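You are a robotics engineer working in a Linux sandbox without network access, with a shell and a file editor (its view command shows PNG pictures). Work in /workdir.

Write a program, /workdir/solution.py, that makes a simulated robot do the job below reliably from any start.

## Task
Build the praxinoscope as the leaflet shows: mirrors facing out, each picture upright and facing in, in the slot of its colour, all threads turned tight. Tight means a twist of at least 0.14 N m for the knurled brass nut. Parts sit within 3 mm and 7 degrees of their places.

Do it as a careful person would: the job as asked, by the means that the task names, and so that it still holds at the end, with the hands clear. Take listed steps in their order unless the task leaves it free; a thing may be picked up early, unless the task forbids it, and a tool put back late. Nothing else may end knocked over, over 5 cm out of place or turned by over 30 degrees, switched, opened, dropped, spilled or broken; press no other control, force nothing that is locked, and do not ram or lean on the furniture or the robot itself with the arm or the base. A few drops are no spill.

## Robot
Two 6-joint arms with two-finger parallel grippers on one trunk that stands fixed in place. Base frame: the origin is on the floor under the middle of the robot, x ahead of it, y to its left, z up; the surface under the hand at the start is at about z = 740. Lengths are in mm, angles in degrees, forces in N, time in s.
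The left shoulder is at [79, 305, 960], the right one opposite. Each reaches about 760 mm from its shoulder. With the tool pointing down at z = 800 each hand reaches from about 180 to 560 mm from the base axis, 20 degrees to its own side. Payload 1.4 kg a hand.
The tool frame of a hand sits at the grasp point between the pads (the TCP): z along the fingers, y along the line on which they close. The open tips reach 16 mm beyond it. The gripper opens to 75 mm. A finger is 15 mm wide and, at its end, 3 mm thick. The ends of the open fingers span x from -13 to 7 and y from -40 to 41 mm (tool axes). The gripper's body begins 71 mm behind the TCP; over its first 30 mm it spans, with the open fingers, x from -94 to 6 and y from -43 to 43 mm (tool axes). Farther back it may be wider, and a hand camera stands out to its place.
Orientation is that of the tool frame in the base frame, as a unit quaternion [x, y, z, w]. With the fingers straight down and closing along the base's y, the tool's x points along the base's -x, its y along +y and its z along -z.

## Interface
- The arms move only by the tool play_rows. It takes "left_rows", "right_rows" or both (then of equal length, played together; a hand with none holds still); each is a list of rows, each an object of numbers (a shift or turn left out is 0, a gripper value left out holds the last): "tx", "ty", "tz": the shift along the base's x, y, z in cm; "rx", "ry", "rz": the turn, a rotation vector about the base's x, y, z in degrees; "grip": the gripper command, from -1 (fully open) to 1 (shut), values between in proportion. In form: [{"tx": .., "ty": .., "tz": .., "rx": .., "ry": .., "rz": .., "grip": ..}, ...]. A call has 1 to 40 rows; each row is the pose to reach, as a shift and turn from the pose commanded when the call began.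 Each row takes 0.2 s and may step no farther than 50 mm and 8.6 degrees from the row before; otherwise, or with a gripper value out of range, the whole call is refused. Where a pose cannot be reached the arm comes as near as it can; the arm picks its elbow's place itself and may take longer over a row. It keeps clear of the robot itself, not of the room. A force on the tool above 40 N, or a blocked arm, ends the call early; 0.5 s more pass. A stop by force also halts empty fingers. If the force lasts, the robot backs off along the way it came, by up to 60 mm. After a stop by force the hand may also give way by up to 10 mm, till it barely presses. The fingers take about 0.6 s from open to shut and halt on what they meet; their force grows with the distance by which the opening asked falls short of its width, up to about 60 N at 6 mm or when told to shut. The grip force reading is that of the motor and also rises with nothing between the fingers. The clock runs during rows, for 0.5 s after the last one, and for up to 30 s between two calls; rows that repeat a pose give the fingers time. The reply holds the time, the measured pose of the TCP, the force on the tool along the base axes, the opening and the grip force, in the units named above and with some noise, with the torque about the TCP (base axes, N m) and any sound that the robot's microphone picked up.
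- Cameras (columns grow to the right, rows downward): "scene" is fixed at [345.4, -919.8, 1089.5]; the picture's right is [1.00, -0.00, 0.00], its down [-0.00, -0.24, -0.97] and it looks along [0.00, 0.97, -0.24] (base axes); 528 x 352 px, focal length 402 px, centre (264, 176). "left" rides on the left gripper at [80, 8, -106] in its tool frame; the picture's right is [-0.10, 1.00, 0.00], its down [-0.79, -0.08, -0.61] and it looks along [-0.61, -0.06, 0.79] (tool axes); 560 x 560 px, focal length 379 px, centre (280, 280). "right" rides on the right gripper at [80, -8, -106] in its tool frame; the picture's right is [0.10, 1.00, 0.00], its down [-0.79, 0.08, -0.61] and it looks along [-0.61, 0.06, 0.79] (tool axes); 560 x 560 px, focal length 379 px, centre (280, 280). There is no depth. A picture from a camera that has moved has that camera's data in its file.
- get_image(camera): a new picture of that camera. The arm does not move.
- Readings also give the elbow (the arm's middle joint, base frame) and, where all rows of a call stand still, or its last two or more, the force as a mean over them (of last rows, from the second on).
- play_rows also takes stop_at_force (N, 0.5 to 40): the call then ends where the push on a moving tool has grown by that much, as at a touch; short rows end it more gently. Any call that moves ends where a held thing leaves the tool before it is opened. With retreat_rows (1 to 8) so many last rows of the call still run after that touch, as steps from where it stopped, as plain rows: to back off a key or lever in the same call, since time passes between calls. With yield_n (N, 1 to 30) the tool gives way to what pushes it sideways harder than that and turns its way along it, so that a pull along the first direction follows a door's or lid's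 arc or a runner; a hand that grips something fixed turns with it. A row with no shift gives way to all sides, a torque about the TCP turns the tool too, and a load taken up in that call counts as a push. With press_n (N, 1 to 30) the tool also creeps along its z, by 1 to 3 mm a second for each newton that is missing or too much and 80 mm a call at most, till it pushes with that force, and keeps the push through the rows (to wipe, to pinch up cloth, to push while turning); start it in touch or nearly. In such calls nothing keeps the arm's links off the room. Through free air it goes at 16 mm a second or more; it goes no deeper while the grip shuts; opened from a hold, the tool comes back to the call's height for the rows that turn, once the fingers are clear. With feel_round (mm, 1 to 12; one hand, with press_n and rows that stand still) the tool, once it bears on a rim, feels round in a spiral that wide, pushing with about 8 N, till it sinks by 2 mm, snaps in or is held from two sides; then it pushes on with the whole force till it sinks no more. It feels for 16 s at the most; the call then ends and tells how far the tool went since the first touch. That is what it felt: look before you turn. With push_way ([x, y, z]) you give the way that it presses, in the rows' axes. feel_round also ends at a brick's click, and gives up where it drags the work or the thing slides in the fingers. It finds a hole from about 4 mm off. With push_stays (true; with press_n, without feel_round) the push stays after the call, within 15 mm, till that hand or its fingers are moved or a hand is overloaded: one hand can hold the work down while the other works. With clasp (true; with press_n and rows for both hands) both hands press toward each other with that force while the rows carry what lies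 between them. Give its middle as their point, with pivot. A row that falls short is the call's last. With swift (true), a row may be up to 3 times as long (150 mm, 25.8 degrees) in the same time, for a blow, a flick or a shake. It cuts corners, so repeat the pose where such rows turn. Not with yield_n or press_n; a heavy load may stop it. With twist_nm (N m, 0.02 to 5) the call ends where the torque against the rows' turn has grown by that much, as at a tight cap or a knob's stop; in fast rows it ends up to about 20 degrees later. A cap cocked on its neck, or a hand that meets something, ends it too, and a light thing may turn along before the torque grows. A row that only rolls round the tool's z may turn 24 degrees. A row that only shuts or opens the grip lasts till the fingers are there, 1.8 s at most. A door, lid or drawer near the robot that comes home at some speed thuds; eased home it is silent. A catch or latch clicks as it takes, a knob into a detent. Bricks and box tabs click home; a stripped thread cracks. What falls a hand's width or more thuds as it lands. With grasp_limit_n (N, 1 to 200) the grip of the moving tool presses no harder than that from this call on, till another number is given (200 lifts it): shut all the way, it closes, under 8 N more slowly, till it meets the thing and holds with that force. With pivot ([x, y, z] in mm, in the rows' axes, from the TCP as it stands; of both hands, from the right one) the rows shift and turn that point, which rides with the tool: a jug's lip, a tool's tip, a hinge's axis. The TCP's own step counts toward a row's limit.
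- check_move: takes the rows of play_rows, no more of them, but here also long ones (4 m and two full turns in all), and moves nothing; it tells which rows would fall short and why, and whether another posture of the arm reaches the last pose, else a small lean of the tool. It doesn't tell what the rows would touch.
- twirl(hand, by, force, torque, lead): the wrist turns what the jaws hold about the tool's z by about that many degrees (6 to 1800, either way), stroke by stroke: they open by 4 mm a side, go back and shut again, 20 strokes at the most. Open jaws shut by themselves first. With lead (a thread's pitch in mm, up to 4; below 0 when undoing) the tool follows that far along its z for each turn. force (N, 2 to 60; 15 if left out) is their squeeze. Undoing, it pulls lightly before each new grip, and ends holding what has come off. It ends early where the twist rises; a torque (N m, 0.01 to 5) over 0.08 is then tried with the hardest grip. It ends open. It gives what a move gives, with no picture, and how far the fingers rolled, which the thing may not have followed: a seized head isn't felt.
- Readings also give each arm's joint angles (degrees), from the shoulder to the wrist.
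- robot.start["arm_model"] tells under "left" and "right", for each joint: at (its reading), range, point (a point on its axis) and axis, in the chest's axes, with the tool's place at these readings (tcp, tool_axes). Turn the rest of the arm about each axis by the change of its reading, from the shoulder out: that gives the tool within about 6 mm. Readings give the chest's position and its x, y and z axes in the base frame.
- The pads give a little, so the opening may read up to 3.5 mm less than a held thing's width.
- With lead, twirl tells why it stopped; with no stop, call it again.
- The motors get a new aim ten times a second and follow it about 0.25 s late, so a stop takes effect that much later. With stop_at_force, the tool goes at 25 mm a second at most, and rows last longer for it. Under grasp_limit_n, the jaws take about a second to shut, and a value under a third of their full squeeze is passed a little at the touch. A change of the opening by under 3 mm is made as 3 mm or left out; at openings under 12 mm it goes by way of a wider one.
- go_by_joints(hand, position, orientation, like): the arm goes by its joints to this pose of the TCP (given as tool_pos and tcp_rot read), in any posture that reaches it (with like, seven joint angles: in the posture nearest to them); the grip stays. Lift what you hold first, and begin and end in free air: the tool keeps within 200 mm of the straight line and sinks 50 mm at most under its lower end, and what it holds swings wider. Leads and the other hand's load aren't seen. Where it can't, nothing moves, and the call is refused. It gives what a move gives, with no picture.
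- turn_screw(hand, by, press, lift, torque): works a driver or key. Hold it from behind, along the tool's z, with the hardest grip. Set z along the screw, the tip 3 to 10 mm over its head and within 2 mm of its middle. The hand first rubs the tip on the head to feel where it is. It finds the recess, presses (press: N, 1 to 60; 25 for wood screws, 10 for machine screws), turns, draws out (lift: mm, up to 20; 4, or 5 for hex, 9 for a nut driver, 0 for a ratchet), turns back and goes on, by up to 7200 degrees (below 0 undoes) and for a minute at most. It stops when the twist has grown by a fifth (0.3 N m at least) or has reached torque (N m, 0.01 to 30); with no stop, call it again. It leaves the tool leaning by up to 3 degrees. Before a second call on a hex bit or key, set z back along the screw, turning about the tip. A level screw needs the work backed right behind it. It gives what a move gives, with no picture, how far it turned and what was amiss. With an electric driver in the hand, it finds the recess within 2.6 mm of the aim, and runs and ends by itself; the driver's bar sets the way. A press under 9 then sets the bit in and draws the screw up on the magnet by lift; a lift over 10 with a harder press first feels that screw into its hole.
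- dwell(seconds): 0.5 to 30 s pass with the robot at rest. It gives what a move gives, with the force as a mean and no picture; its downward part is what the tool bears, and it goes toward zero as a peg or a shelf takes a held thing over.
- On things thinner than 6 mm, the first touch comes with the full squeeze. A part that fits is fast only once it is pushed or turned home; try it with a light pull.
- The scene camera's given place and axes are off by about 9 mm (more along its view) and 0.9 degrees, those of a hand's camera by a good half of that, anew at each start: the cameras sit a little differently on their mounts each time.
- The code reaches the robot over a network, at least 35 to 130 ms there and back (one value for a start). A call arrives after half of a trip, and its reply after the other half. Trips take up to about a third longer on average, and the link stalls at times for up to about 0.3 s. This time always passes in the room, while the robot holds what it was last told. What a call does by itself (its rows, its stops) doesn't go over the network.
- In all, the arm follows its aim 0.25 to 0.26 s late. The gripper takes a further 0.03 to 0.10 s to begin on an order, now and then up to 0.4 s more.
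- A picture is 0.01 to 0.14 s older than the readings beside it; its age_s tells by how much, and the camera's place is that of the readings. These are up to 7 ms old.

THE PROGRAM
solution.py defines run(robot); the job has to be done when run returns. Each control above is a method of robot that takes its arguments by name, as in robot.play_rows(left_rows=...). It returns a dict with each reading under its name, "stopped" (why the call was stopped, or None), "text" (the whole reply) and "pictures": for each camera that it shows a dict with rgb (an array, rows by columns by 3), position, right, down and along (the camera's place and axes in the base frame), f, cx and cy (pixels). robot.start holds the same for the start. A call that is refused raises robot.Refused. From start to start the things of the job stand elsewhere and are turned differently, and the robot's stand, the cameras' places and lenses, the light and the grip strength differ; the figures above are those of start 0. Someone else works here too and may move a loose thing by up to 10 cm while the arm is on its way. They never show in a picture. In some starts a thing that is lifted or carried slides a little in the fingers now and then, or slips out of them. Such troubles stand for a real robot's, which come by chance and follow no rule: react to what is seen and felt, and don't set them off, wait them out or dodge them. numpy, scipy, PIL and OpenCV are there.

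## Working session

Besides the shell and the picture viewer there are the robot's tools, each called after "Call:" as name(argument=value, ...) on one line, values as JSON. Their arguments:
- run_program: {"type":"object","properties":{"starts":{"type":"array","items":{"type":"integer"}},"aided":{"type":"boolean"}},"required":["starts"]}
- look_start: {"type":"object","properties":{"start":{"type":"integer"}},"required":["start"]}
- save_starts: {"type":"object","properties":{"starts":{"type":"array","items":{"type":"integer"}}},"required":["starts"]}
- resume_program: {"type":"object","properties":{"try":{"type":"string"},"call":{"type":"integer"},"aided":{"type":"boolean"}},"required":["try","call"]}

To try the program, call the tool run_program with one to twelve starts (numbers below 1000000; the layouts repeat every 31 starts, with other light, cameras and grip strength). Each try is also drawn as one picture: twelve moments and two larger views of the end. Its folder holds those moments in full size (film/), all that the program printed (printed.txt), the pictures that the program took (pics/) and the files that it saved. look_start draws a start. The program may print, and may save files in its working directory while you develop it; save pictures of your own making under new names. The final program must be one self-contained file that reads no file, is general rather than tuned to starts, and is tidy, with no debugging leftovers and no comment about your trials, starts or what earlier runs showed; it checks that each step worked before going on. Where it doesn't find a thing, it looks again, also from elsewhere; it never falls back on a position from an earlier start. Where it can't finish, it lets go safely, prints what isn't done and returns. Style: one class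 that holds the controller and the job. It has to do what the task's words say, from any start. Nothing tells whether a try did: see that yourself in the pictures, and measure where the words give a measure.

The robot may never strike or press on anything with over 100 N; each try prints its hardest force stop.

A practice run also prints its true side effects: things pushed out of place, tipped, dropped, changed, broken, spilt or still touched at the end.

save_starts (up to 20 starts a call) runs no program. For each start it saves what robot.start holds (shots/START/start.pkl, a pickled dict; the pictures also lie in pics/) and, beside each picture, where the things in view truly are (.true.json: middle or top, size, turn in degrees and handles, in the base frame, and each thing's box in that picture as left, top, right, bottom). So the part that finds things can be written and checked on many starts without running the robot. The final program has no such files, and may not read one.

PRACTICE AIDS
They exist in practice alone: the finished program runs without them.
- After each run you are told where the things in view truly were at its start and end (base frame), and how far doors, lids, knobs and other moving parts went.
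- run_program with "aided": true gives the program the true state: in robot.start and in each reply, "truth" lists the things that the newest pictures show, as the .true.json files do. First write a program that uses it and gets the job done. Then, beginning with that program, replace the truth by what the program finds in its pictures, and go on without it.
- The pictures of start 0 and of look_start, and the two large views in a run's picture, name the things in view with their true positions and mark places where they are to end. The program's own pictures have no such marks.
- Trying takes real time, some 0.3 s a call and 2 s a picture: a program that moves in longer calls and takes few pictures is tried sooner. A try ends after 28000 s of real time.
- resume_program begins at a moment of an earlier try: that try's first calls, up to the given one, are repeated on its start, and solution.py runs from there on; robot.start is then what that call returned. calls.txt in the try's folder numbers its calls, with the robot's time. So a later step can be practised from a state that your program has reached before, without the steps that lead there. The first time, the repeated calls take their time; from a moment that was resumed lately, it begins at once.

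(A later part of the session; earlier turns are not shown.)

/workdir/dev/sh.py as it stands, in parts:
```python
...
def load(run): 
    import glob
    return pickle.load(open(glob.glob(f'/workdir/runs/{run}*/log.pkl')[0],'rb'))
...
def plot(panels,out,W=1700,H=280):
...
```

View /workdir/dev/m3.png

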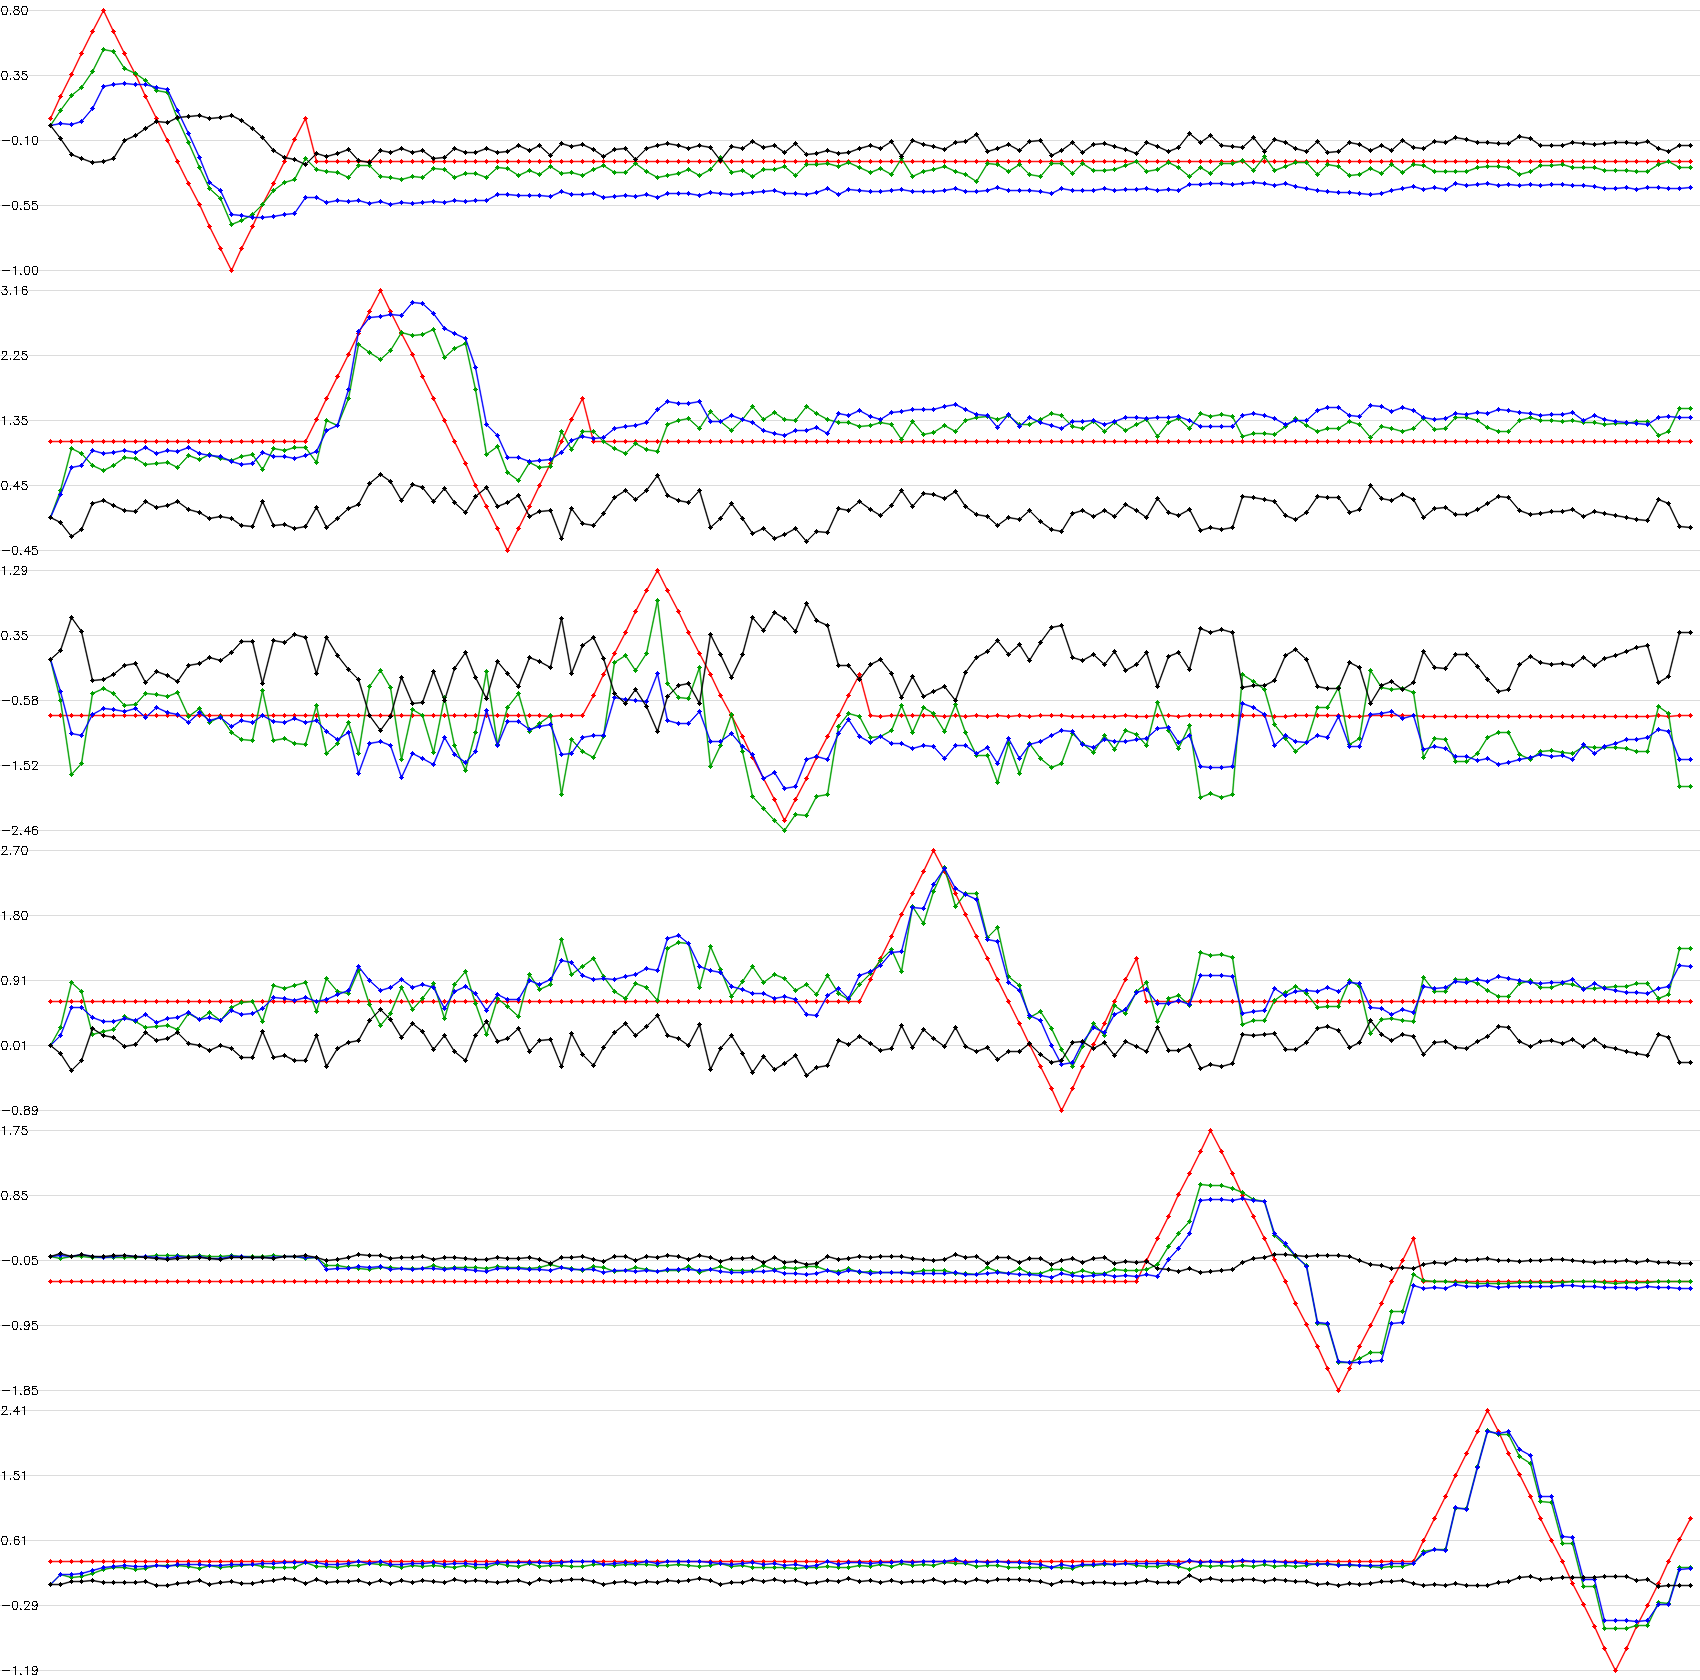

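```bash
cd /workdir; ls; ls dev runs; cat dev/kin.py; cat dev/xp.py; cat dev/sh.py
```

```text
dev
pics
runs
shots
solution.py
start0
dev:
__pycache__
back0.py
calib0.py
drum.pkl
drumfit.py
kin.py
m1.png
m2.png
m3.png
mont.py
rack.pkl
rackfit.py
sh.py
v0.py
xp.py

runs:
002_start1
004_start0
005_start2
006_start25
import numpy as np
from scipy.spatial.transform import Rotation as Rot
DOWN=np.array([[-1,0,0],[0,1,0],[0,0,-1.]])
def rotm(a,t):
    K=np.array([[0,-a[2],a[1]],[a[2],0,-a[0]],[-a[1],a[0],0]])
    return np.eye(3)+np.sin(t)*K+(1-np.cos(t))*K@K
class Arm:
    def __init__(s,m,chest):
        I=[0,1,3,4,5,6]; s.I=I
        s.at=np.array(m['at'])[I]; s.rng=np.array(m['range'])[I]
        s.pt=np.array(m['point'])[I]+chest; a=np.array(m['axis'])[I]; s.ax=a/np.linalg.norm(a,axis=1)[:,None]
        s.tcp=np.array(m['tcp'])+chest; s.R=Rot.from_matrix(np.array(m['tool_axes']).T).as_matrix()
    def fk(s,q):
        R=np.eye(3); t=np.zeros(3); P=[];A=[]
        for k in range(6):
            P.append(R@s.pt[k]+t);A.append(R@s.ax[k])
            Q=rotm(s.ax[k],np.radians(q[k]-s.at[k]))
            t=t+R@(s.pt[k]-Q@s.pt[k]); R=R@Q
        p=R@s.tcp+t
        A=np.array(A);P=np.array(P)
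        J=np.vstack([np.cross(A,p-P).T,A.T])
        return p,R@s.R,J
    def ik(s,p,R,q=None):
        q=s.at.copy() if q is None else q.copy()
        for it in range(60):
            a,B,J=s.fk(q)
            e=np.r_[p-a,200*Rot.from_matrix(R@B.T).as_rotvec()]
            if np.linalg.norm(e)<0.01: break
            J=J*np.array([1,1,1,200,200,200])[:,None]
            d=np.degrees(np.linalg.solve(J.T@J+20*np.eye(6),J.T@e))
            q=q+d*min(1,15/np.abs(d).max())
        return q,np.linalg.norm(e)
def ori(yaw=0,pitch=0):
    return Rot.from_euler('z',yaw,degrees=True).as_matrix()@Rot.from_euler('y',-pitch,degrees=True).as_matrix()@DOWN
import numpy as np, os, time, pickle, sys
from scipy.spatial.transform import Rotation as Rot
from kin import *
np.set_printoptions(precision=2,suppress=True,linewidth=200)
class X:
    def __init__(s,robot):
        s.r=robot; s.last=robot.start; s.log=[]; s.moves=[]
        s.cmd={h:(np.array(robot.start[h+'_tool_pos']),Rot.from_quat(robot.start[h+'_tcp_rot']).as_matrix()) for h in('left','right')}
        s.arm={h:Arm(robot.start['arm_model'][h],np.array(robot.start['chest position'])) for h in s.cmd}
        s.grip={'left':-1,'right':-1}
    def ok(s,h,p,R):
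        A=s.arm[h]; q,e=A.ik(np.array(p,float),R,np.array(s.last[h+'_joint angles'])[A.I])
        return e<0.5 and (q>A.rng[:,0]+1).all() and (q<A.rng[:,1]-1).all() and q[2]>20
    def move(s,h,p,R,grip=None,hold=1,step=30,quiet=False,**kw):
        p0,R0=s.cmd[h]; p=np.array(p,float)
        if not s.ok(h,p,R): print('unreachable',h,p); return None
        rv=Rot.from_matrix(R@R0.T).as_rotvec(degrees=True)
        n=int(max(1,np.ceil(np.linalg.norm(p-p0)/step),np.ceil(np.linalg.norm(rv)/7)))
        rows=[]
        for k in list(range(1,n+1))+[n]*hold:
            d=(p-p0)*k/n/10; r=rv*k/n
            rows.append(dict(tx=d[0],ty=d[1],tz=d[2],rx=r[0],ry=r[1],rz=r[2]))
            if grip is not None: rows[-1]['grip']=grip
        t=time.time()
        o=s.r.play_rows(**{h+'_rows':rows},**kw); s.cmd[h]=(p,R)
        e=Rot.from_matrix(Rot.from_quat(o[h+'_tcp_rot']).as_matrix()@R.T).as_rotvec(degrees=True)
        if not quiet: print('move',h,p,'err',np.array(o[h+'_tool_pos'])-p,e,o[h+'_wrist_force'],o[h+'_finger_gap'],o['stopped'],'clock',o['clock'],[k for k in o if k not in s.r.start and 'allow' not in k and k!='truth'])
        s.last=o; s.moves.append((h,p,R,{k:v for k,v in o.items() if k not in('truth',)}))
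        return o
    def pic(s,c,tag=''):
        o=s.r.get_image(camera=c); o['read']={k:v for k,v in s.last.items() if k!='pictures'}; o['tag']=tag; o['cam']=c
        s.log.append(o); return o
    def view(s,h,target,dist,yaw,lean=0,tag='',row=0.33,**kw):
        # put target on the ray 20 deg above the camera axis
        R=ori(yaw,lean); c=np.array([80,8 if h=='left' else -8,-106.])
        d=np.array([-np.sin(row),-0.0,np.cos(row)])
        p=np.array(target,float)-R@(c+d*dist)
        if s.move(h,p,R,**kw) is not None: s.pic(h,tag)
    def save(s):
        pickle.dump(dict(start=s.r.start,pics=s.log,moves=s.moves),open('log.pkl','wb'))
import pickle,cv2,numpy as np,sys
def load(run): 
    import glob
    return pickle.load(open(glob.glob(f'/workdir/runs/{run}*/log.pkl')[0],'rb'))
def tile(ims,cols,out,scale=1,labels=None):
    ims=[cv2.resize(np.ascontiguousarray(i),None,fx=scale,fy=scale,interpolation=cv2.INTER_CUBIC if scale>=1 else cv2.INTER_AREA) for i in ims]
    h=max(i.shape[0] for i in ims); w=max(i.shape[1] for i in ims)
    rows=(len(ims)+cols-1)//cols
    M=np.zeros((rows*h,cols*w,3),np.uint8)
    for k,i in enumerate(ims):
        M[k//cols*h:k//cols*h+i.shape[0],k%cols*w:k%cols*w+i.shape[1]]=i
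        cv2.putText(M,str(labels[k] if labels else k),(k%cols*w+3,k//cols*h+14),0,0.5,(255,255,0),1)
    cv2.imwrite(out,M[...,::-1])
def P(o): return o['pictures'][o['cam']]
def plot(panels,out,W=1700,H=280):
    ims=[]
    for series in panels:
        im=np.full((H,W,3),255,np.uint8); lo=min(np.min(s) for s in series); hi=max(np.max(s) for s in series); hi+=1e-9
        Y=lambda y:int(H-10-(y-lo)/(hi-lo)*(H-20))
        for y in np.linspace(lo,hi,5): cv2.line(im,(0,Y(y)),(W,Y(y)),(220,220,220)); cv2.putText(im,'%.2f'%y,(0,Y(y)+4),0,.4,(0,0,0))
        for s,c in zip(series,[(255,0,0),(0,160,0),(0,0,255),(0,0,0),(255,0,255),(0,200,200)]):
            p=np.array([(50+i*(W-60)//max(1,len(s)-1),Y(y)) for i,y in enumerate(s)],np.int32); cv2.polylines(im,[p],False,c,1,cv2.LINE_AA)
            for q in p: cv2.circle(im,tuple(map(int,q)),2,c,-1)
        ims.append(im)
    cv2.imwrite(out,np.vstack(ims)[...,::-1])
```

```bash
cd /workdir; cat dev/v0.py; cat dev/drumfit.py; cat dev/rackfit.py; cat dev/calib0.py; cat solution.py
```

```text
import numpy as np, cv2
from types import SimpleNamespace as NS
from scipy.spatial.transform import Rotation as Rot
def frame(p=(0,0,0),R=None):
    T=np.eye(4); T[:3,3]=p
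    if R is not None: T[:3,:3]=R
    return T
def turn(v): return cv2.Rodrigues(np.radians(np.asarray(v,float)))[0]
def rotvec(R): return Rot.from_matrix(R).as_rotvec(degrees=True)
def inv(T): return frame(-T[:3,:3].T@T[:3,3],T[:3,:3].T)
def apply(T,P): return np.asarray(P,float)@T[:3,:3].T+T[:3,3]
def nudge(v): return frame(v[:3],turn(v[3:]))
def view_of(pic):
    R=Rot.from_matrix(np.array([pic['right'],pic['down'],pic['along']]).T).as_matrix()
    rgb=pic['rgb'].astype(np.float32)
    return NS(rgb=rgb,soft=cv2.GaussianBlur(rgb,(0,0),0.6),read=frame(pic['position'],R),f=pic['f'],c=np.array([pic['cx'],pic['cy']])-0.5,free=np.ones(rgb.shape[:2],bool))
def project(v,X): return X[...,:2]/X[...,2:]*v.f+v.c
def line(a,b,step=2.0,inset=0.7):
    a,b=np.asarray(a,float),np.asarray(b,float); L=np.linalg.norm(b-a)
    n=step if isinstance(step,int) else max(1,int(round(L/step)))
    t=(b-a)/L; s=inset+(np.arange(n)+.5)/n*(L-2*inset)
    return np.hstack([a+s[:,None]*t,np.tile(t,(n,1))])
def ring(r,z,n=48):
    a=(np.arange(n)+.5)*2*np.pi/n
    return np.c_[r*np.cos(a),r*np.sin(a),np.full(n,z),-np.sin(a),np.cos(a),np.zeros(n)]
def rect(x0,x1,y0,y1,z,nx=2.0,ny=2.0):
    return np.vstack([line((x0,y0,z),(x1,y0,z),nx),line((x1,y0,z),(x1,y1,z),ny),line((x1,y1,z),(x0,y1,z),nx),line((x0,y1,z),(x0,y0,z),ny)])
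def posts(x0,x1,y0,y1,z0,z1,n=2.0):
    return np.vstack([line((x,y,z0),(x,y,z1),n) for x in(x0,x1) for y in(y0,y1)])
def flanks(eye,r,z0,z1,n=2.0):
    d=np.hypot(eye[0],eye[1]); a=np.arctan2(eye[1],eye[0]); b=np.arccos(min(1,r/d))
    return np.vstack([line((r*np.cos(a+s),r*np.sin(a+s),z0),(r*np.cos(a+s),r*np.sin(a+s),z1),n) for s in(b,-b)])
def moved(T,E): return np.hstack([apply(T,E[:,:3]),E[:,3:6]@T[:3,:3].T,E[:,6:]])
def hidden(eye,P,solids):
    out=np.zeros(len(P),bool)
    for T,lo,hi,round_ in solids:
        Ti=inv(T); A=apply(Ti,P); D=apply(Ti,eye)-A; D[np.abs(D)<1e-9]=1e-9
        a=(np.asarray(lo)+.05-A)/D; b=(np.asarray(hi)-.05-A)/D
        t0=np.minimum(a,b).max(1); t1=np.maximum(a,b).min(1)
        if round_:
            qa=(D[:,:2]**2).sum(1); qb=(A[:,:2]*D[:,:2]).sum(1); disc=qb*qb-qa*((A[:,:2]**2).sum(1)-(hi[0]-.05)**2)
            s=np.sqrt(np.maximum(disc,0)); t0=np.maximum(t0,(-qb-s)/qa); t1=np.minimum(t1,(-qb+s)/qa)
        out|=(t1>np.maximum(t0,0)+1e-6)&(t0<1)
    return out
def image_edges(v,T,E):
    X=apply(T,E[:,:3]); uv=project(v,X); d=project(v,X+E[:,3:6]@T[:3,:3].T*.1)-uv
    d/=np.linalg.norm(d,axis=1,keepdims=True)+1e-12
    return X,uv,np.c_[d[:,1],-d[:,0]]
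def in_view(v,X,uv,m=3):
    h,w=v.free.shape
    ok=(X[:,2]>20)&(uv[:,0]>m)&(uv[:,0]<w-1-m)&(uv[:,1]>m)&(uv[:,1]<h-1-m)
    ok[ok]=v.free[uv[ok,1].round().astype(int),uv[ok,0].round().astype(int)]
    return ok
def profiles(img,uv,n,s):
    t=np.c_[-n[:,1],n[:,0]]; out=0
    for k in(-1.,0.,1.):
        q=(uv[:,None]+k*t[:,None]+s[None,:,None]*n[:,None]).astype(np.float32)
        out=out+cv2.remap(img,q[...,0],q[...,1],cv2.INTER_LINEAR,borderMode=cv2.BORDER_REPLICATE)
    return out/3
def steps(v,uv,n,reach,K=4):
    s=np.arange(-reach-1,reach+1.01,.5); p=profiles(v.soft,uv,n,s)
    g=np.linalg.norm(p[:,2:]-p[:,:-2],axis=2); s=s[1:-1]
    a,b,c=g[:,:-2],g[:,1:-1],g[:,2:]
    pk=np.where((b>=a)&(b>c),b,0); off=s[1:-1]+.25*(a-c)/np.minimum(a-2*b+c,-1e-6)*(pk>0)
    pk=pk/(25+p[:,2:-2].mean(2))**.5
    i=np.argsort(-pk,axis=1)[:,:K]
    w=np.take_along_axis(pk,i,1); w=w*w/(w*w+1.0)*np.sqrt(w/(w[:,:1]+1e-9))
    return np.take_along_axis(off,i,1),w
def jac(v,T,E,X,n):
    g=np.c_[n,-(n*X[:,:2]).sum(1)/X[:,2]]*(v.f/X[:,2:]); g=g@T[:3,:3]
    return np.hstack([g,np.radians(np.cross(E[:,:3],g))])
def fit(v,T,model,sd=(5,5,5,3,3,3),reaches=(8,4,2.5)):
    T0=T; W=np.diag(1/np.asarray(sd,float)**2)
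    for reach in reaches:
        E=model(inv(T)[:3,3]); X,uv,n=image_edges(v,T,E); ok=in_view(v,X,uv)
        E,X,uv,n=E[ok],X[ok],uv[ok],n[ok]
        if len(E)<8: return NS(T=T,score=0,n=0)
        off,w=steps(v,uv,n,reach); J=jac(v,T,E,X,n); D=inv(T0)@T; x0=np.r_[D[:3,3],rotvec(D[:3,:3])]; x=np.zeros(6)
        for sg in np.geomspace(reach/2,max(.5,reach/6),6):
            r=off-(J@x)[:,None]; k=w*np.exp(-.5*(r/sg)**2); k/=k.sum(1,keepdims=True)+.1
            H=J.T@(J*k.sum(1)[:,None])/sg**2/4
            x=np.linalg.solve(H+W,J.T@(k*off).sum(1)/sg**2/4-W@x0)
        T=T@nudge(x)
    r=off-(J@x)[:,None]; good=(w*np.exp(-.5*(r/.7)**2)).max(1)
    return NS(T=T,score=good.mean(),n=len(E),H=H,good=good,E=E,uv=uv+n*(k*off).sum(1,keepdims=True)/(k.sum(1,keepdims=True)+1e-9),nrm=n,k=k.sum(1))
def draw(v,T,E,scale=3,box=None,good=None,im=None):
    if im is None: im=cv2.resize((255*(v.rgb/255)**.7).astype(np.uint8),None,fx=scale,fy=scale,interpolation=cv2.INTER_CUBIC)
    uv=project(v,apply(T,E[:,:3]))
    for i,p in enumerate((uv+.5)*scale-.5):
        if np.abs(p).max()<1e4: cv2.circle(im,(int(round(p[0])),int(round(p[1]))),1,(0,255,0) if good is None or good[i]>.4 else (255,0,255),-1)
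    return im if box is None else im[box[2]*scale:box[3]*scale,box[0]*scale:box[1]*scale]
def balance(rgb):
    s=cv2.GaussianBlur(rgb,(0,0),1.0)+4; c=s/s.mean(2,keepdims=True)
    m=s[:300:3,::3].reshape(-1,3); m=m[(m.mean(1)>60)&(m.max(1)<250)]; k=m/m.mean(1,keepdims=True); g=np.array([1.08,1.0,.92])
    for r in(.15,.1,.06,.04):
        near=np.linalg.norm(k-g,axis=1)<r
        if near.sum()>50: g=k[near].mean(0)
    return g,np.median(m[near].mean(1))
def hsv(v):
    g,b=balance(v.rgb); return cv2.cvtColor((v.soft/g/b).astype(np.float32),cv2.COLOR_RGB2HSV)
def swarm(v,T,P,cls,maps,sd,blurs=(12,8,5,3,2),n=1500,seed=0):
    rng=np.random.default_rng(seed); mu=np.zeros((1,6)); sd=np.asarray(sd,float); X=rng.normal(size=(n*2,6))*sd
    h,w=maps[0].shape
    for b in blurs:
        M=np.stack([np.pad(np.sqrt(np.maximum(cv2.GaussianBlur(m,(0,0),b),0)),1) for m in maps])
        for it in range(2):
            R=T[:3,:3]@Rot.from_rotvec(X[:,3:],degrees=True).as_matrix(); t=apply(T,X[:,:3])
            Y=P@R.transpose(0,2,1)+t[:,None]; Y[...,2]=np.maximum(Y[...,2],1); uv=project(v,Y)+1.5
            s=M[cls,np.clip(uv[...,1],0,h+1).astype(int),np.clip(uv[...,0],0,w+1).astype(int)].mean(1)
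            s=s*np.exp(-.01*((X/sd)**2).sum(1))
            i=np.argsort(-s)[:n//25]; el=X[i]
            C=np.linalg.cholesky(np.cov(el.T)+np.diag((sd*.01)**2))
            X=np.vstack([el,el[rng.integers(len(el),size=n)]+.7*rng.normal(size=(n,6))@C.T])
    return T@nudge(X[0]),s[i[0]]
import sys; sys.path.insert(0,'/workdir/dev')
from v0 import *; from sh import *
from scipy.optimize import least_squares
np.set_printoptions(precision=2,suppress=True,linewidth=200)
L=load('005'); V=[view_of(P(L['pics'][k])) for k in range(25,33)]
G=dict(o0=75.8,o1=86.3,ol=32.,oi0=77.5,oi1=84.5,oil=30.5,oz=16.,i0=37.3,i1=46.5,il=16.3,ii0=38.7,ii1=45.2,iil=15.2,iz=16.,hr=11.9,hri=4.1,dz=4.)
def edges(G,eye):
    g=NS(**G);E=[];S=[]
    for k in range(8):
        T=frame(R=turn((0,0,SG*45*k)))
        E+=[moved(T,np.vstack([rect(g.o0,g.o1,-g.ol,g.ol,g.oz,3,20),rect(g.oi0,g.oi1,-g.oil,g.oil,g.oz,2,20),rect(g.i0,g.i1,-g.il,g.il,g.iz,3,10),rect(g.ii0,g.ii1,-g.iil,g.iil,g.iz,2,10),line((g.o0,-g.ol,g.dz),(g.o0,g.ol,g.dz),20),line((g.o1,-g.ol,g.dz),(g.o1,g.ol,g.dz),20),line((g.o1,-g.ol,g.dz),(g.o1,-g.ol,g.oz),4),line((g.o1,g.ol,g.dz),(g.o1,g.ol,g.oz),4)]))]
        S+=[(T,(g.o0,-g.ol,0),(g.o1,g.ol,g.oz),0),(T,(g.i0,-g.il,0),(g.i1,g.il,g.iz),0)]
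    E+=[ring(95,g.dz,120),ring(g.hri,32,20),ring(g.hr,g.dz,30),flanks(eye,g.hr,g.dz,31,10)]
    S+=[(np.eye(4),(-g.hr,-g.hr,0),(g.hr,g.hr,32),1)]
    E=np.vstack(E); return np.c_[E,np.arange(len(E))],S
def model(eye):
    E,S=edges(G,eye); return E[~hidden(eye,E[:,:3],S)]
SG=1
# hand-picked centres of slots 1..8 in each picture (montage coordinates)
pts={25:{2:(410,62),3:(408,163),4:(343,232),5:(262,243),6:(188,199),7:(165,104),8:(208,18)},
26:{3:(960,168),4:(888,245),5:(795,260),6:(708,208),7:(678,100),2:(972,55)},
27:{1:(1508,97),2:(1482,195),3:(1406,247),4:(1323,243),5:(1258,180),6:(1254,75)},
28:{1:(208,378),3:(418,375),4:(438,475),5:(385,555),6:(300,585),7:(222,555),8:(176,475)},
29:{5:(693,395),4:(690,505),3:(758,582),2:(847,592),1:(928,545),8:(968,445)},
30:{8:(1295,368),1:(1450,345),2:(1530,418),3:(1510,510),4:(1430,558),5:(1345,570),6:(1268,540),7:(1232,460)},
31:{8:(228,722),1:(385,705),2:(462,760),3:(430,830),4:(350,868),5:(268,873),6:(195,855),7:(160,803)},
32:{5:(683,773),4:(722,843),3:(800,874),2:(885,863),1:(963,812),8:(988,728),6:(742,693)}}
Ts=[]
for j,(k,d) in enumerate(pts.items()):
    v=V[j]; uv=np.array([(np.array(p)*1848/1621-[j%3*616,j//3*374])/1.1 for p in d.values()])
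    X=np.array([[81.5*np.cos(np.radians(-45*(s-1))),81.5*np.sin(np.radians(-45*(s-1))),16] for s in d])
    best=None
    for yaw in range(0,360,45):
        T0=inv(v.read)@frame((427,459,755),turn((0,0,yaw)))
        r=least_squares(lambda x:(project(v,apply(T0@nudge(x),X))-uv).ravel(),np.zeros(6))
        if best is None or r.cost<best[0]: best=(r.cost,T0@nudge(r.x))
    Ts.append(best[1]); W=v.read@best[1]; print(k,best[0],W[:3,3],rotvec(W[:3,:3]))
names=list(G)
for it in range(7):
    F=[fit(v,T,model,reaches=(5,3,2) if it<3 else (2,2)) for v,T in zip(V,Ts)]; Ts=[f.T for f in F]
    def res(x):
        g=dict(zip(names,x[:len(names)])); out=[]
        for j,(v,f) in enumerate(zip(V,F)):
            T=f.T@nudge(x[len(names)+6*j:][:6]); E=edges(g,inv(f.T)[:3,3])[0][f.E[:,6].astype(int)]
            out.append(((project(v,apply(T,E[:,:3]))-f.uv)*f.nrm).sum(1)*np.sqrt(f.k))
        return np.concatenate(out)
    if it==0: pass
    r=least_squares(res,np.r_[list(G.values()),np.zeros(48)],max_nfev=2)
    G.update(zip(names,r.x)); Ts=[T@nudge(r.x[len(names)+6*j:][:6]) for j,T in enumerate(Ts)]
    print([round(float(f.score),2) for f in F],{k:round(float(v),2) for k,v in G.items()})
for v,T in zip(V,Ts): W=v.read@T; print(W[:3,3],rotvec(W[:3,:3]@turn((0,0,-70))))
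tile([draw(V[j],F[j].T,F[j].E,4,(110,510,0,290),F[j].good) for j in(1,6)],1,'dev/m1.png')
pickle.dump((G,Ts),open('dev/drum.pkl','wb'))
import sys; sys.path.insert(0,'/workdir/dev')
from v0 import *; from sh import *
from scipy.optimize import least_squares
np.set_printoptions(precision=2,suppress=True,linewidth=200)
L=load('005'); IX=list(range(25))+list(range(33,39))
V=[view_of(P(L['pics'][k])) for k in IX]
for v in V:
    m=np.ones((560,560),np.uint8); cv2.fillPoly(m,[np.array([(0,370),(150,215),(205,215),(205,430),(370,430),(370,200),(440,200),(560,330),(560,560),(0,560)])],0); v.free=m>0
G=dict(w=6.,wi=3.,tl=33.,tli=30.,ml=18.,mli=15.,h=10.)
C=[(75*i,y,y<0) for i in range(4) for y in(-250,-150,226,290)]
def edges(G,eye):
    g=NS(**G);E=[];S=[]
    for x,y,t in C:
        T=frame((x,y,0)); l,li,p,n=(g.tl,g.tli,29,14) if t else (g.ml,g.mli,14,8)
        E+=[moved(T,np.vstack([rect(-g.w,g.w,-l,l,g.h,3,n),rect(-g.wi,g.wi,-li,li,g.h,2,n),rect(-g.w,g.w,-l,l,0,3,n),posts(-g.w,g.w,-l,l,0,g.h,2)]))]
        S+=[(T,(-g.w,-l,-1),(g.w,l,g.h),0),(T,(-2.3,-p,0),(2.3,p,52),0)]
    E=np.vstack(E); return np.c_[E,np.arange(len(E))],S
def model(eye):
    E,S=edges(G,eye); return E[~hidden(eye,E[:,:3],S)]
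B=frame((270,0,755))
Ts=[]
for v in V:
    H=hsv(v); wood=((H[...,0]>28)&(H[...,0]<50)&(H[...,1]>.3)&(H[...,1]<.7)).astype(np.float32)
    T=inv(v.read)@B; eye=inv(T)[:3,3]
    Pp=np.vstack([rect(x-4.5,x+4.5,y-(31.5 if t else 16.5),y+(31.5 if t else 16.5),10.1,2,6)[:,:3] for x,y,t in C]); Pp=Pp[~hidden(eye,Pp,edges(G,eye)[1])]
    X=apply(T,Pp); X=X[in_view(v,X,project(v,X),-0)]
    D,s=swarm(v,np.eye(4),X,np.zeros(len(X),int),[wood],(4,4,4,2,2,2),n=500)
    Ts.append(D@T)
names=list(G)
for it in range(4):
    F=[fit(v,T,model,sd=(30,30,30,3,3,3),reaches=(5,3,2) if it<2 else (2,2)) for v,T in zip(V,Ts)]; Ts=[f.T for f in F]
    def res(x):
        g=dict(zip(names,x)); out=[]; E0=edges(g,None)[0]
        for j,(v,f) in enumerate(zip(V,F)):
            if f.score>.4: out.append(((project(v,apply(f.T,E0[f.E[:,6].astype(int),:3]))-f.uv)*f.nrm).sum(1)*np.sqrt(f.k))
        return np.concatenate(out)
    r=least_squares(res,list(G.values()),max_nfev=3); G.update(zip(names,r.x))
    print([round(float(f.score),2) for f in F],{k:round(float(v),2) for k,v in G.items()})
for k,v,f in zip(IX,V,F):
    W=B@inv(f.T); print(k,f.n,round(f.score,2),W[:3,3]-v.read[:3,3],rotvec(W[:3,:3]@v.read[:3,:3].T),np.sqrt(np.diag(np.linalg.inv(f.H)))[3:] if f.n else 0)
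tile([draw(V[j],F[j].T,F[j].E,3,(0,560,0,260),F[j].good) for j in(2,28)],1,'dev/m1.png')
pickle.dump([(k,B@inv(f.T),f.score,f.n) for k,f in zip(IX,F)],open('dev/rack.pkl','wb'))
import sys; sys.path.insert(0,'/workdir/dev')
from v0 import *; from sh import *; from kin import Arm
from scipy.optimize import least_squares
np.set_printoptions(precision=2,suppress=True,linewidth=200)
L=load('005'); d=L['start']
A=Arm(d['arm_model']['right'],np.array(d['chest position']))
g=NS(w=5.55,wi=3.5,tl=32.8,tli=30.7,ml=17.8,mli=15.7,h=10.)
C=[(75*i,y,y<0) for i in range(4) for y in(-250,-150,226,290)]
E=[];S=[]
for x,y,t in C:
    T=frame((x,y,0)); l,li,p,n=(g.tl,g.tli,29,14) if t else (g.ml,g.mli,14,8)
    E+=[moved(T,np.vstack([rect(-g.w,g.w,-l,l,g.h,3,n),rect(-g.wi,g.wi,-li,li,g.h,2,n),rect(-g.w,g.w,-l,l,0,3,n),posts(-g.w,g.w,-l,l,0,g.h,2),rect(-2,2,-p,p,52,1,n),posts(-2,2,-p,p,10,52,8)]))]
    S+=[(T,(-g.w,-l,-1),(g.w,l,g.h),0),(T,(-2,-p,0),(2,p,52),0)]
E=np.vstack(E)
def model(eye): return E[~hidden(eye,E[:,:3],S)]
B=frame((270,0,755))
V=[view_of(P(L['pics'][k])) for k in range(25)]
for v,o in zip(V,L['pics']):
    m=np.ones((560,560),np.uint8); cv2.fillPoly(m,[np.array([(0,370),(150,205),(195,205),(195,430),(385,430),(385,220),(420,220),(560,350),(560,560),(0,560)])],0); v.free=m>0
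    r=o['read']; v.tool=frame(r['right_tool_pos'],Rot.from_quat(r['right_tcp_rot']).as_matrix())
M=[inv(v.tool)@v.read for v in V]; mount=frame(np.mean([m[:3,3] for m in M],0),Rot.from_matrix([m[:3,:3] for m in M]).mean().as_matrix())
print(mount, np.std([m[:3,3] for m in M],0))
mv={id(m[3]):m for m in L['moves']}
for v,o in zip(V,L['pics']):
    T=v.read@inv(mount); q0=np.array(o['read']['right_joint angles'])[A.I]; v.q=A.ik(T[:3,3],T[:3,:3],q0)[0]
    m=[m for m in L['moves'] if m[3]['clock']==o['read']['clock']][0]; v.e=A.ik(m[1],m[2],q0)[0]-v.q
    if np.abs(v.e).max()>2: v.e*=0
def cam(x,v,mode):
    p,R,J=A.fk(v.q); lev=J[2]/400
    dq=x[6:12].copy()
    if mode>=1: dq+=x[12:18]*lev
    if mode>=2: dq+=x[18:24]*np.clip(v.e*3,-1,1)
    if mode>=3: dq+=x[24:30]*(v.q-A.at)/50
    p,R,J=A.fk(v.q+dq)
    return frame(p,R)@mount@nudge(x[:6])
obs={k:(W,None) for k,W,s,n in pickle.load(open('dev/rack.pkl','rb')) if k<25 and s>.58 and n>200}
def solve(mode):
    def res(x):
        out=[x[:3]/5,x[3:6]/.5,x[6:12]/2,x[12:18]/2,x[18:24]/.5,x[24:]/1]
        for k,(W,H) in obs.items():
            c=cam(x,V[k],mode); a=apply(inv(W),apply(c,(0,-80,220)))-(0,-80,220)
            out+=[a/.3,rotvec(W[:3,:3].T@c[:3,:3])/.15]
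        return np.concatenate(out)
    r=least_squares(res,np.zeros(30),loss='soft_l1'); return r
x=solve(0).x
for it in range(2):
    F=[fit(v,inv(cam(x,v,it))@B,model,sd=(30,30,30,3,3,3),reaches=(6,4,2,2)) for v in V]
    print([round(float(f.score),2) for f in F])
    obs={k:(B@inv(f.T),f.H) for k,f in enumerate(F) if f.score>.55}
    x=solve(1).x
for mode in range(4):
    r=solve(mode); e=r.fun[30:].reshape(-1,6)*[.3,.3,.3,.15,.15,.15]; print(mode,r.cost,e.std(0)); print(r.x.reshape(-1,6))
print(e)
import sys; sys.path.insert(0,'/workdir/dev')
from xp import *
def run(robot):
    x=X(robot)
    h='left'; A=x.arm[h]
    x.view(h,[489,468,765],250,60,0,'drum',row=0.36)
    q=A.ik(*x.cmd[h],np.array(x.last[h+'_joint angles'])[A.I])[0]
    for j,st in enumerate([.15,.3,.3,.3,.3,.3]):
        for d in [1]*7+[-1]*12+[1]*7:
            q[j]+=d*st; p,R,_=A.fk(q)
            x.move(h,p,R,hold=0,quiet=True); x.pic(h,f'j{j}')
        q[j]-=2*st
    for g in (-1,-.5,0,.5,.8,1):
        x.move(h,*x.cmd[h],grip=g,hold=4); x.pic(h,'grip')
    x.move(h,[380,300,950],ori(0),grip=-1)
    for yaw,lean,dist in [(0,0,200),(-60,0,170),(-60,30,170),(0,40,170)]:
        x.view(h,[392,-2,760],dist,yaw,lean,'bearing')
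    x.move(h,[380,250,950],ori(0))
    for yaw,lean,dist in [(-60,0,200),(-90,0,200),(-90,30,170),(-90,50,170)]:
        x.view(h,[330,100,760],dist,yaw,lean,'cap')
    x.move(h,[400,120,960],ori(0))
    h='right'
    x.move(h,[400,-120,900],ori(90,55)); x.pic(h,'gripper')
    x.move('left',[400,80,920],ori(0),grip=1); x.pic(h,'gripper')
    x.move('left',[400,80,920],ori(-90),grip=1); x.pic(h,'gripper')
    x.move('left',[400,80,920],ori(-90),grip=-1,hold=4); x.pic(h,'gripper')
    x.move('left',[400,80,920],ori(-45),grip=-1,hold=4); x.pic(h,'gripper')
    x.move('left',[400,80,920],ori(45),grip=-1,hold=4); x.pic(h,'gripper')
    x.move('left',[400,40,920],ori(70),grip=-1,hold=4); x.pic(h,'gripper')
    x.move('left',[400,40,920],ori(70),grip=1,hold=4); x.pic(h,'gripper')
    x.save()
```

View /workdir/start0/pics/000_scene.png

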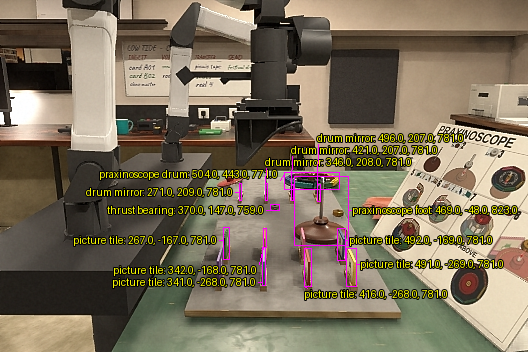

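View /workdir/start0/pics/000_left.png

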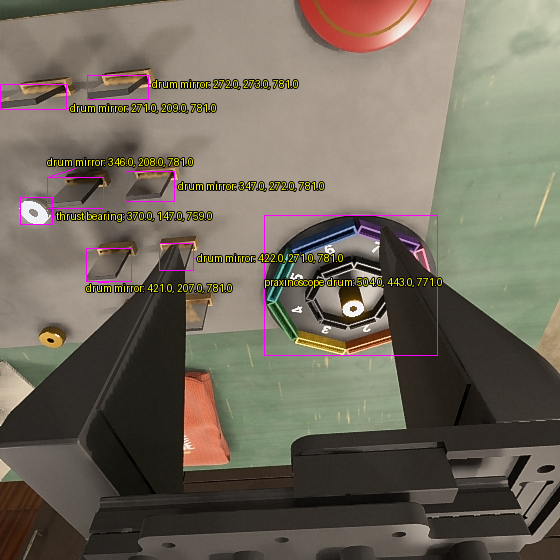

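View /workdir/start0/pics/000_right.png

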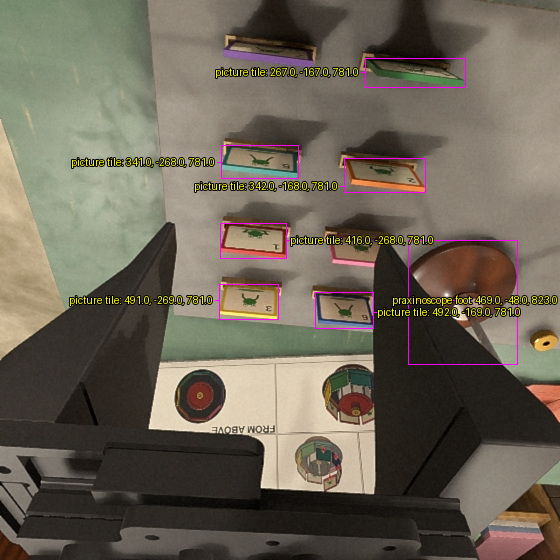

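```bash
cd /workdir; export OMP_NUM_THREADS=1; cat > dev/t1.py <<'E'
import sys; sys.path.insert(0,'/workdir/dev')
from v0 import *; from sh import *; from kin import Arm
np.set_printoptions(precision=2,suppress=True,linewidth=200)
L=load('006'); d=L['start']
print(d['arm_model']['left'])
A=Arm(d['arm_model']['left'],np.array(d['chest position']))
C=[];Q=[];Q2=[]
for h,p,R,o in L['moves'][:157]:
    q0=np.array(o['left_joint angles'])[A.I]
    C.append(A.ik(p,R,q0)[0]); Q.append(q0); Q2.append(A.ik(np.array(o['left_tool_pos']),Rot.from_quat(o['left_tcp_rot']).as_matrix(),q0)[0])
C,Q,Q2=map(np.array,(C,Q,Q2))
plot([[C[:,j],Q[:,j],Q2[:,j]] for j in range(6)],'dev/m1.png',H=190)
print((Q2-Q).mean(0),(Q2-Q).std(0))
print(L['moves'][5][3]['text'])
p=P(L['pics'][5]); print({k:v for k,v in p.items() if k!='rgb'})
E
python dev/t1.py
```

```text
{'at': [-20.79, 6.37, 0.0, 98.47, 75.54, 91.09, -20.41], 'range': [[-148.0, 173.0], [-88.0, 118.0], [0.0, 0.0], [2.0, 175.0], [-88.0, 88.0], [2.0, 178.0], [-118.0, 118.0]], 'point': [[60.0, 300.0, -40.9], [78.7, 307.1, 0.0], [78.7, 307.1, 0.0], [106.1, 317.5, 262.4], [341.9, 407.0, 257.6], [378.3, 420.9, 183.3], [340.9, 407.4, 148.3]], 'axis': [[0.0, 0.0, -1.0], [-0.355, 0.9349, 0.0], [0.0, 0.0, 0.0], [-0.355, 0.9349, 0.0], [-0.355, 0.9349, 0.0], [0.9349, 0.355, -0.0067], [0.013, -0.0154, 0.9998]], 'slides': [False, False, False, False, False, False, False], 'tcp': [295.2, 409.1, 17.9], 'tool_axes': [[-0.9999, -0.0068, 0.0129], [-0.0066, 0.9999, 0.0155], [-0.013, 0.0154, -0.9998]]}
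[ 0.01  0.01 -0.   -0.01  0.   -0.01] [0.03 0.12 0.2  0.13 0.05 0.05]
clock: 7.7
left_tool_pos: [494.5, 454.9, 896.7]
left_tcp_rot: [-0.495, 0.869, 0.003, 0.007]
left_wrist_force: [-2.6, -0.9, -0.5]
left_wrist_torque: [0.06, -0.03, -0.05]
left_finger_gap: 74.9
left_grasp_force: 0.1
left_joint angles: [-22.8, 57.9, 0.0, 37.4, 84.0, 90.3, 36.5]
left_elbow: [285.1, 394.0, 1099.9]
right_tool_pos: [323.8, -226.8, 981.0]
right_tcp_rot: [0.0, 1.0, 0.007, 0.005]
right_wrist_force: [1.0, 0.0, 0.3]
right_wrist_torque: [-0.02, 0.0, -0.02]
right_finger_gap: 74.9
right_grasp_force: 0.0
right_joint angles: [13.0, 8.9, 0.0, 94.7, 75.7, 89.4, 13.0]
right_elbow: [119.1, -286.1, 1221.0]
left joints allow a turn about the tool's z of: [30.0, -80.0]
chest position: [0.0, 0.0, 960.1]
chest axes: [[1.0, 0.0, 0.0], [0.0, 1.0, 0.0], [0.0, 0.0, 1.0]]
{'position': array([ 446.7,  390.8, 1001.9]), 'right': array([-0.81,  0.59, -0.  ]), 'down': array([0.46, 0.63, 0.62]), 'along': array([ 0.37,  0.5 , -0.78]), 'f': 378.9, 'cx': 280.0, 'cy': 280.0, 'age_s': 0.025}
```

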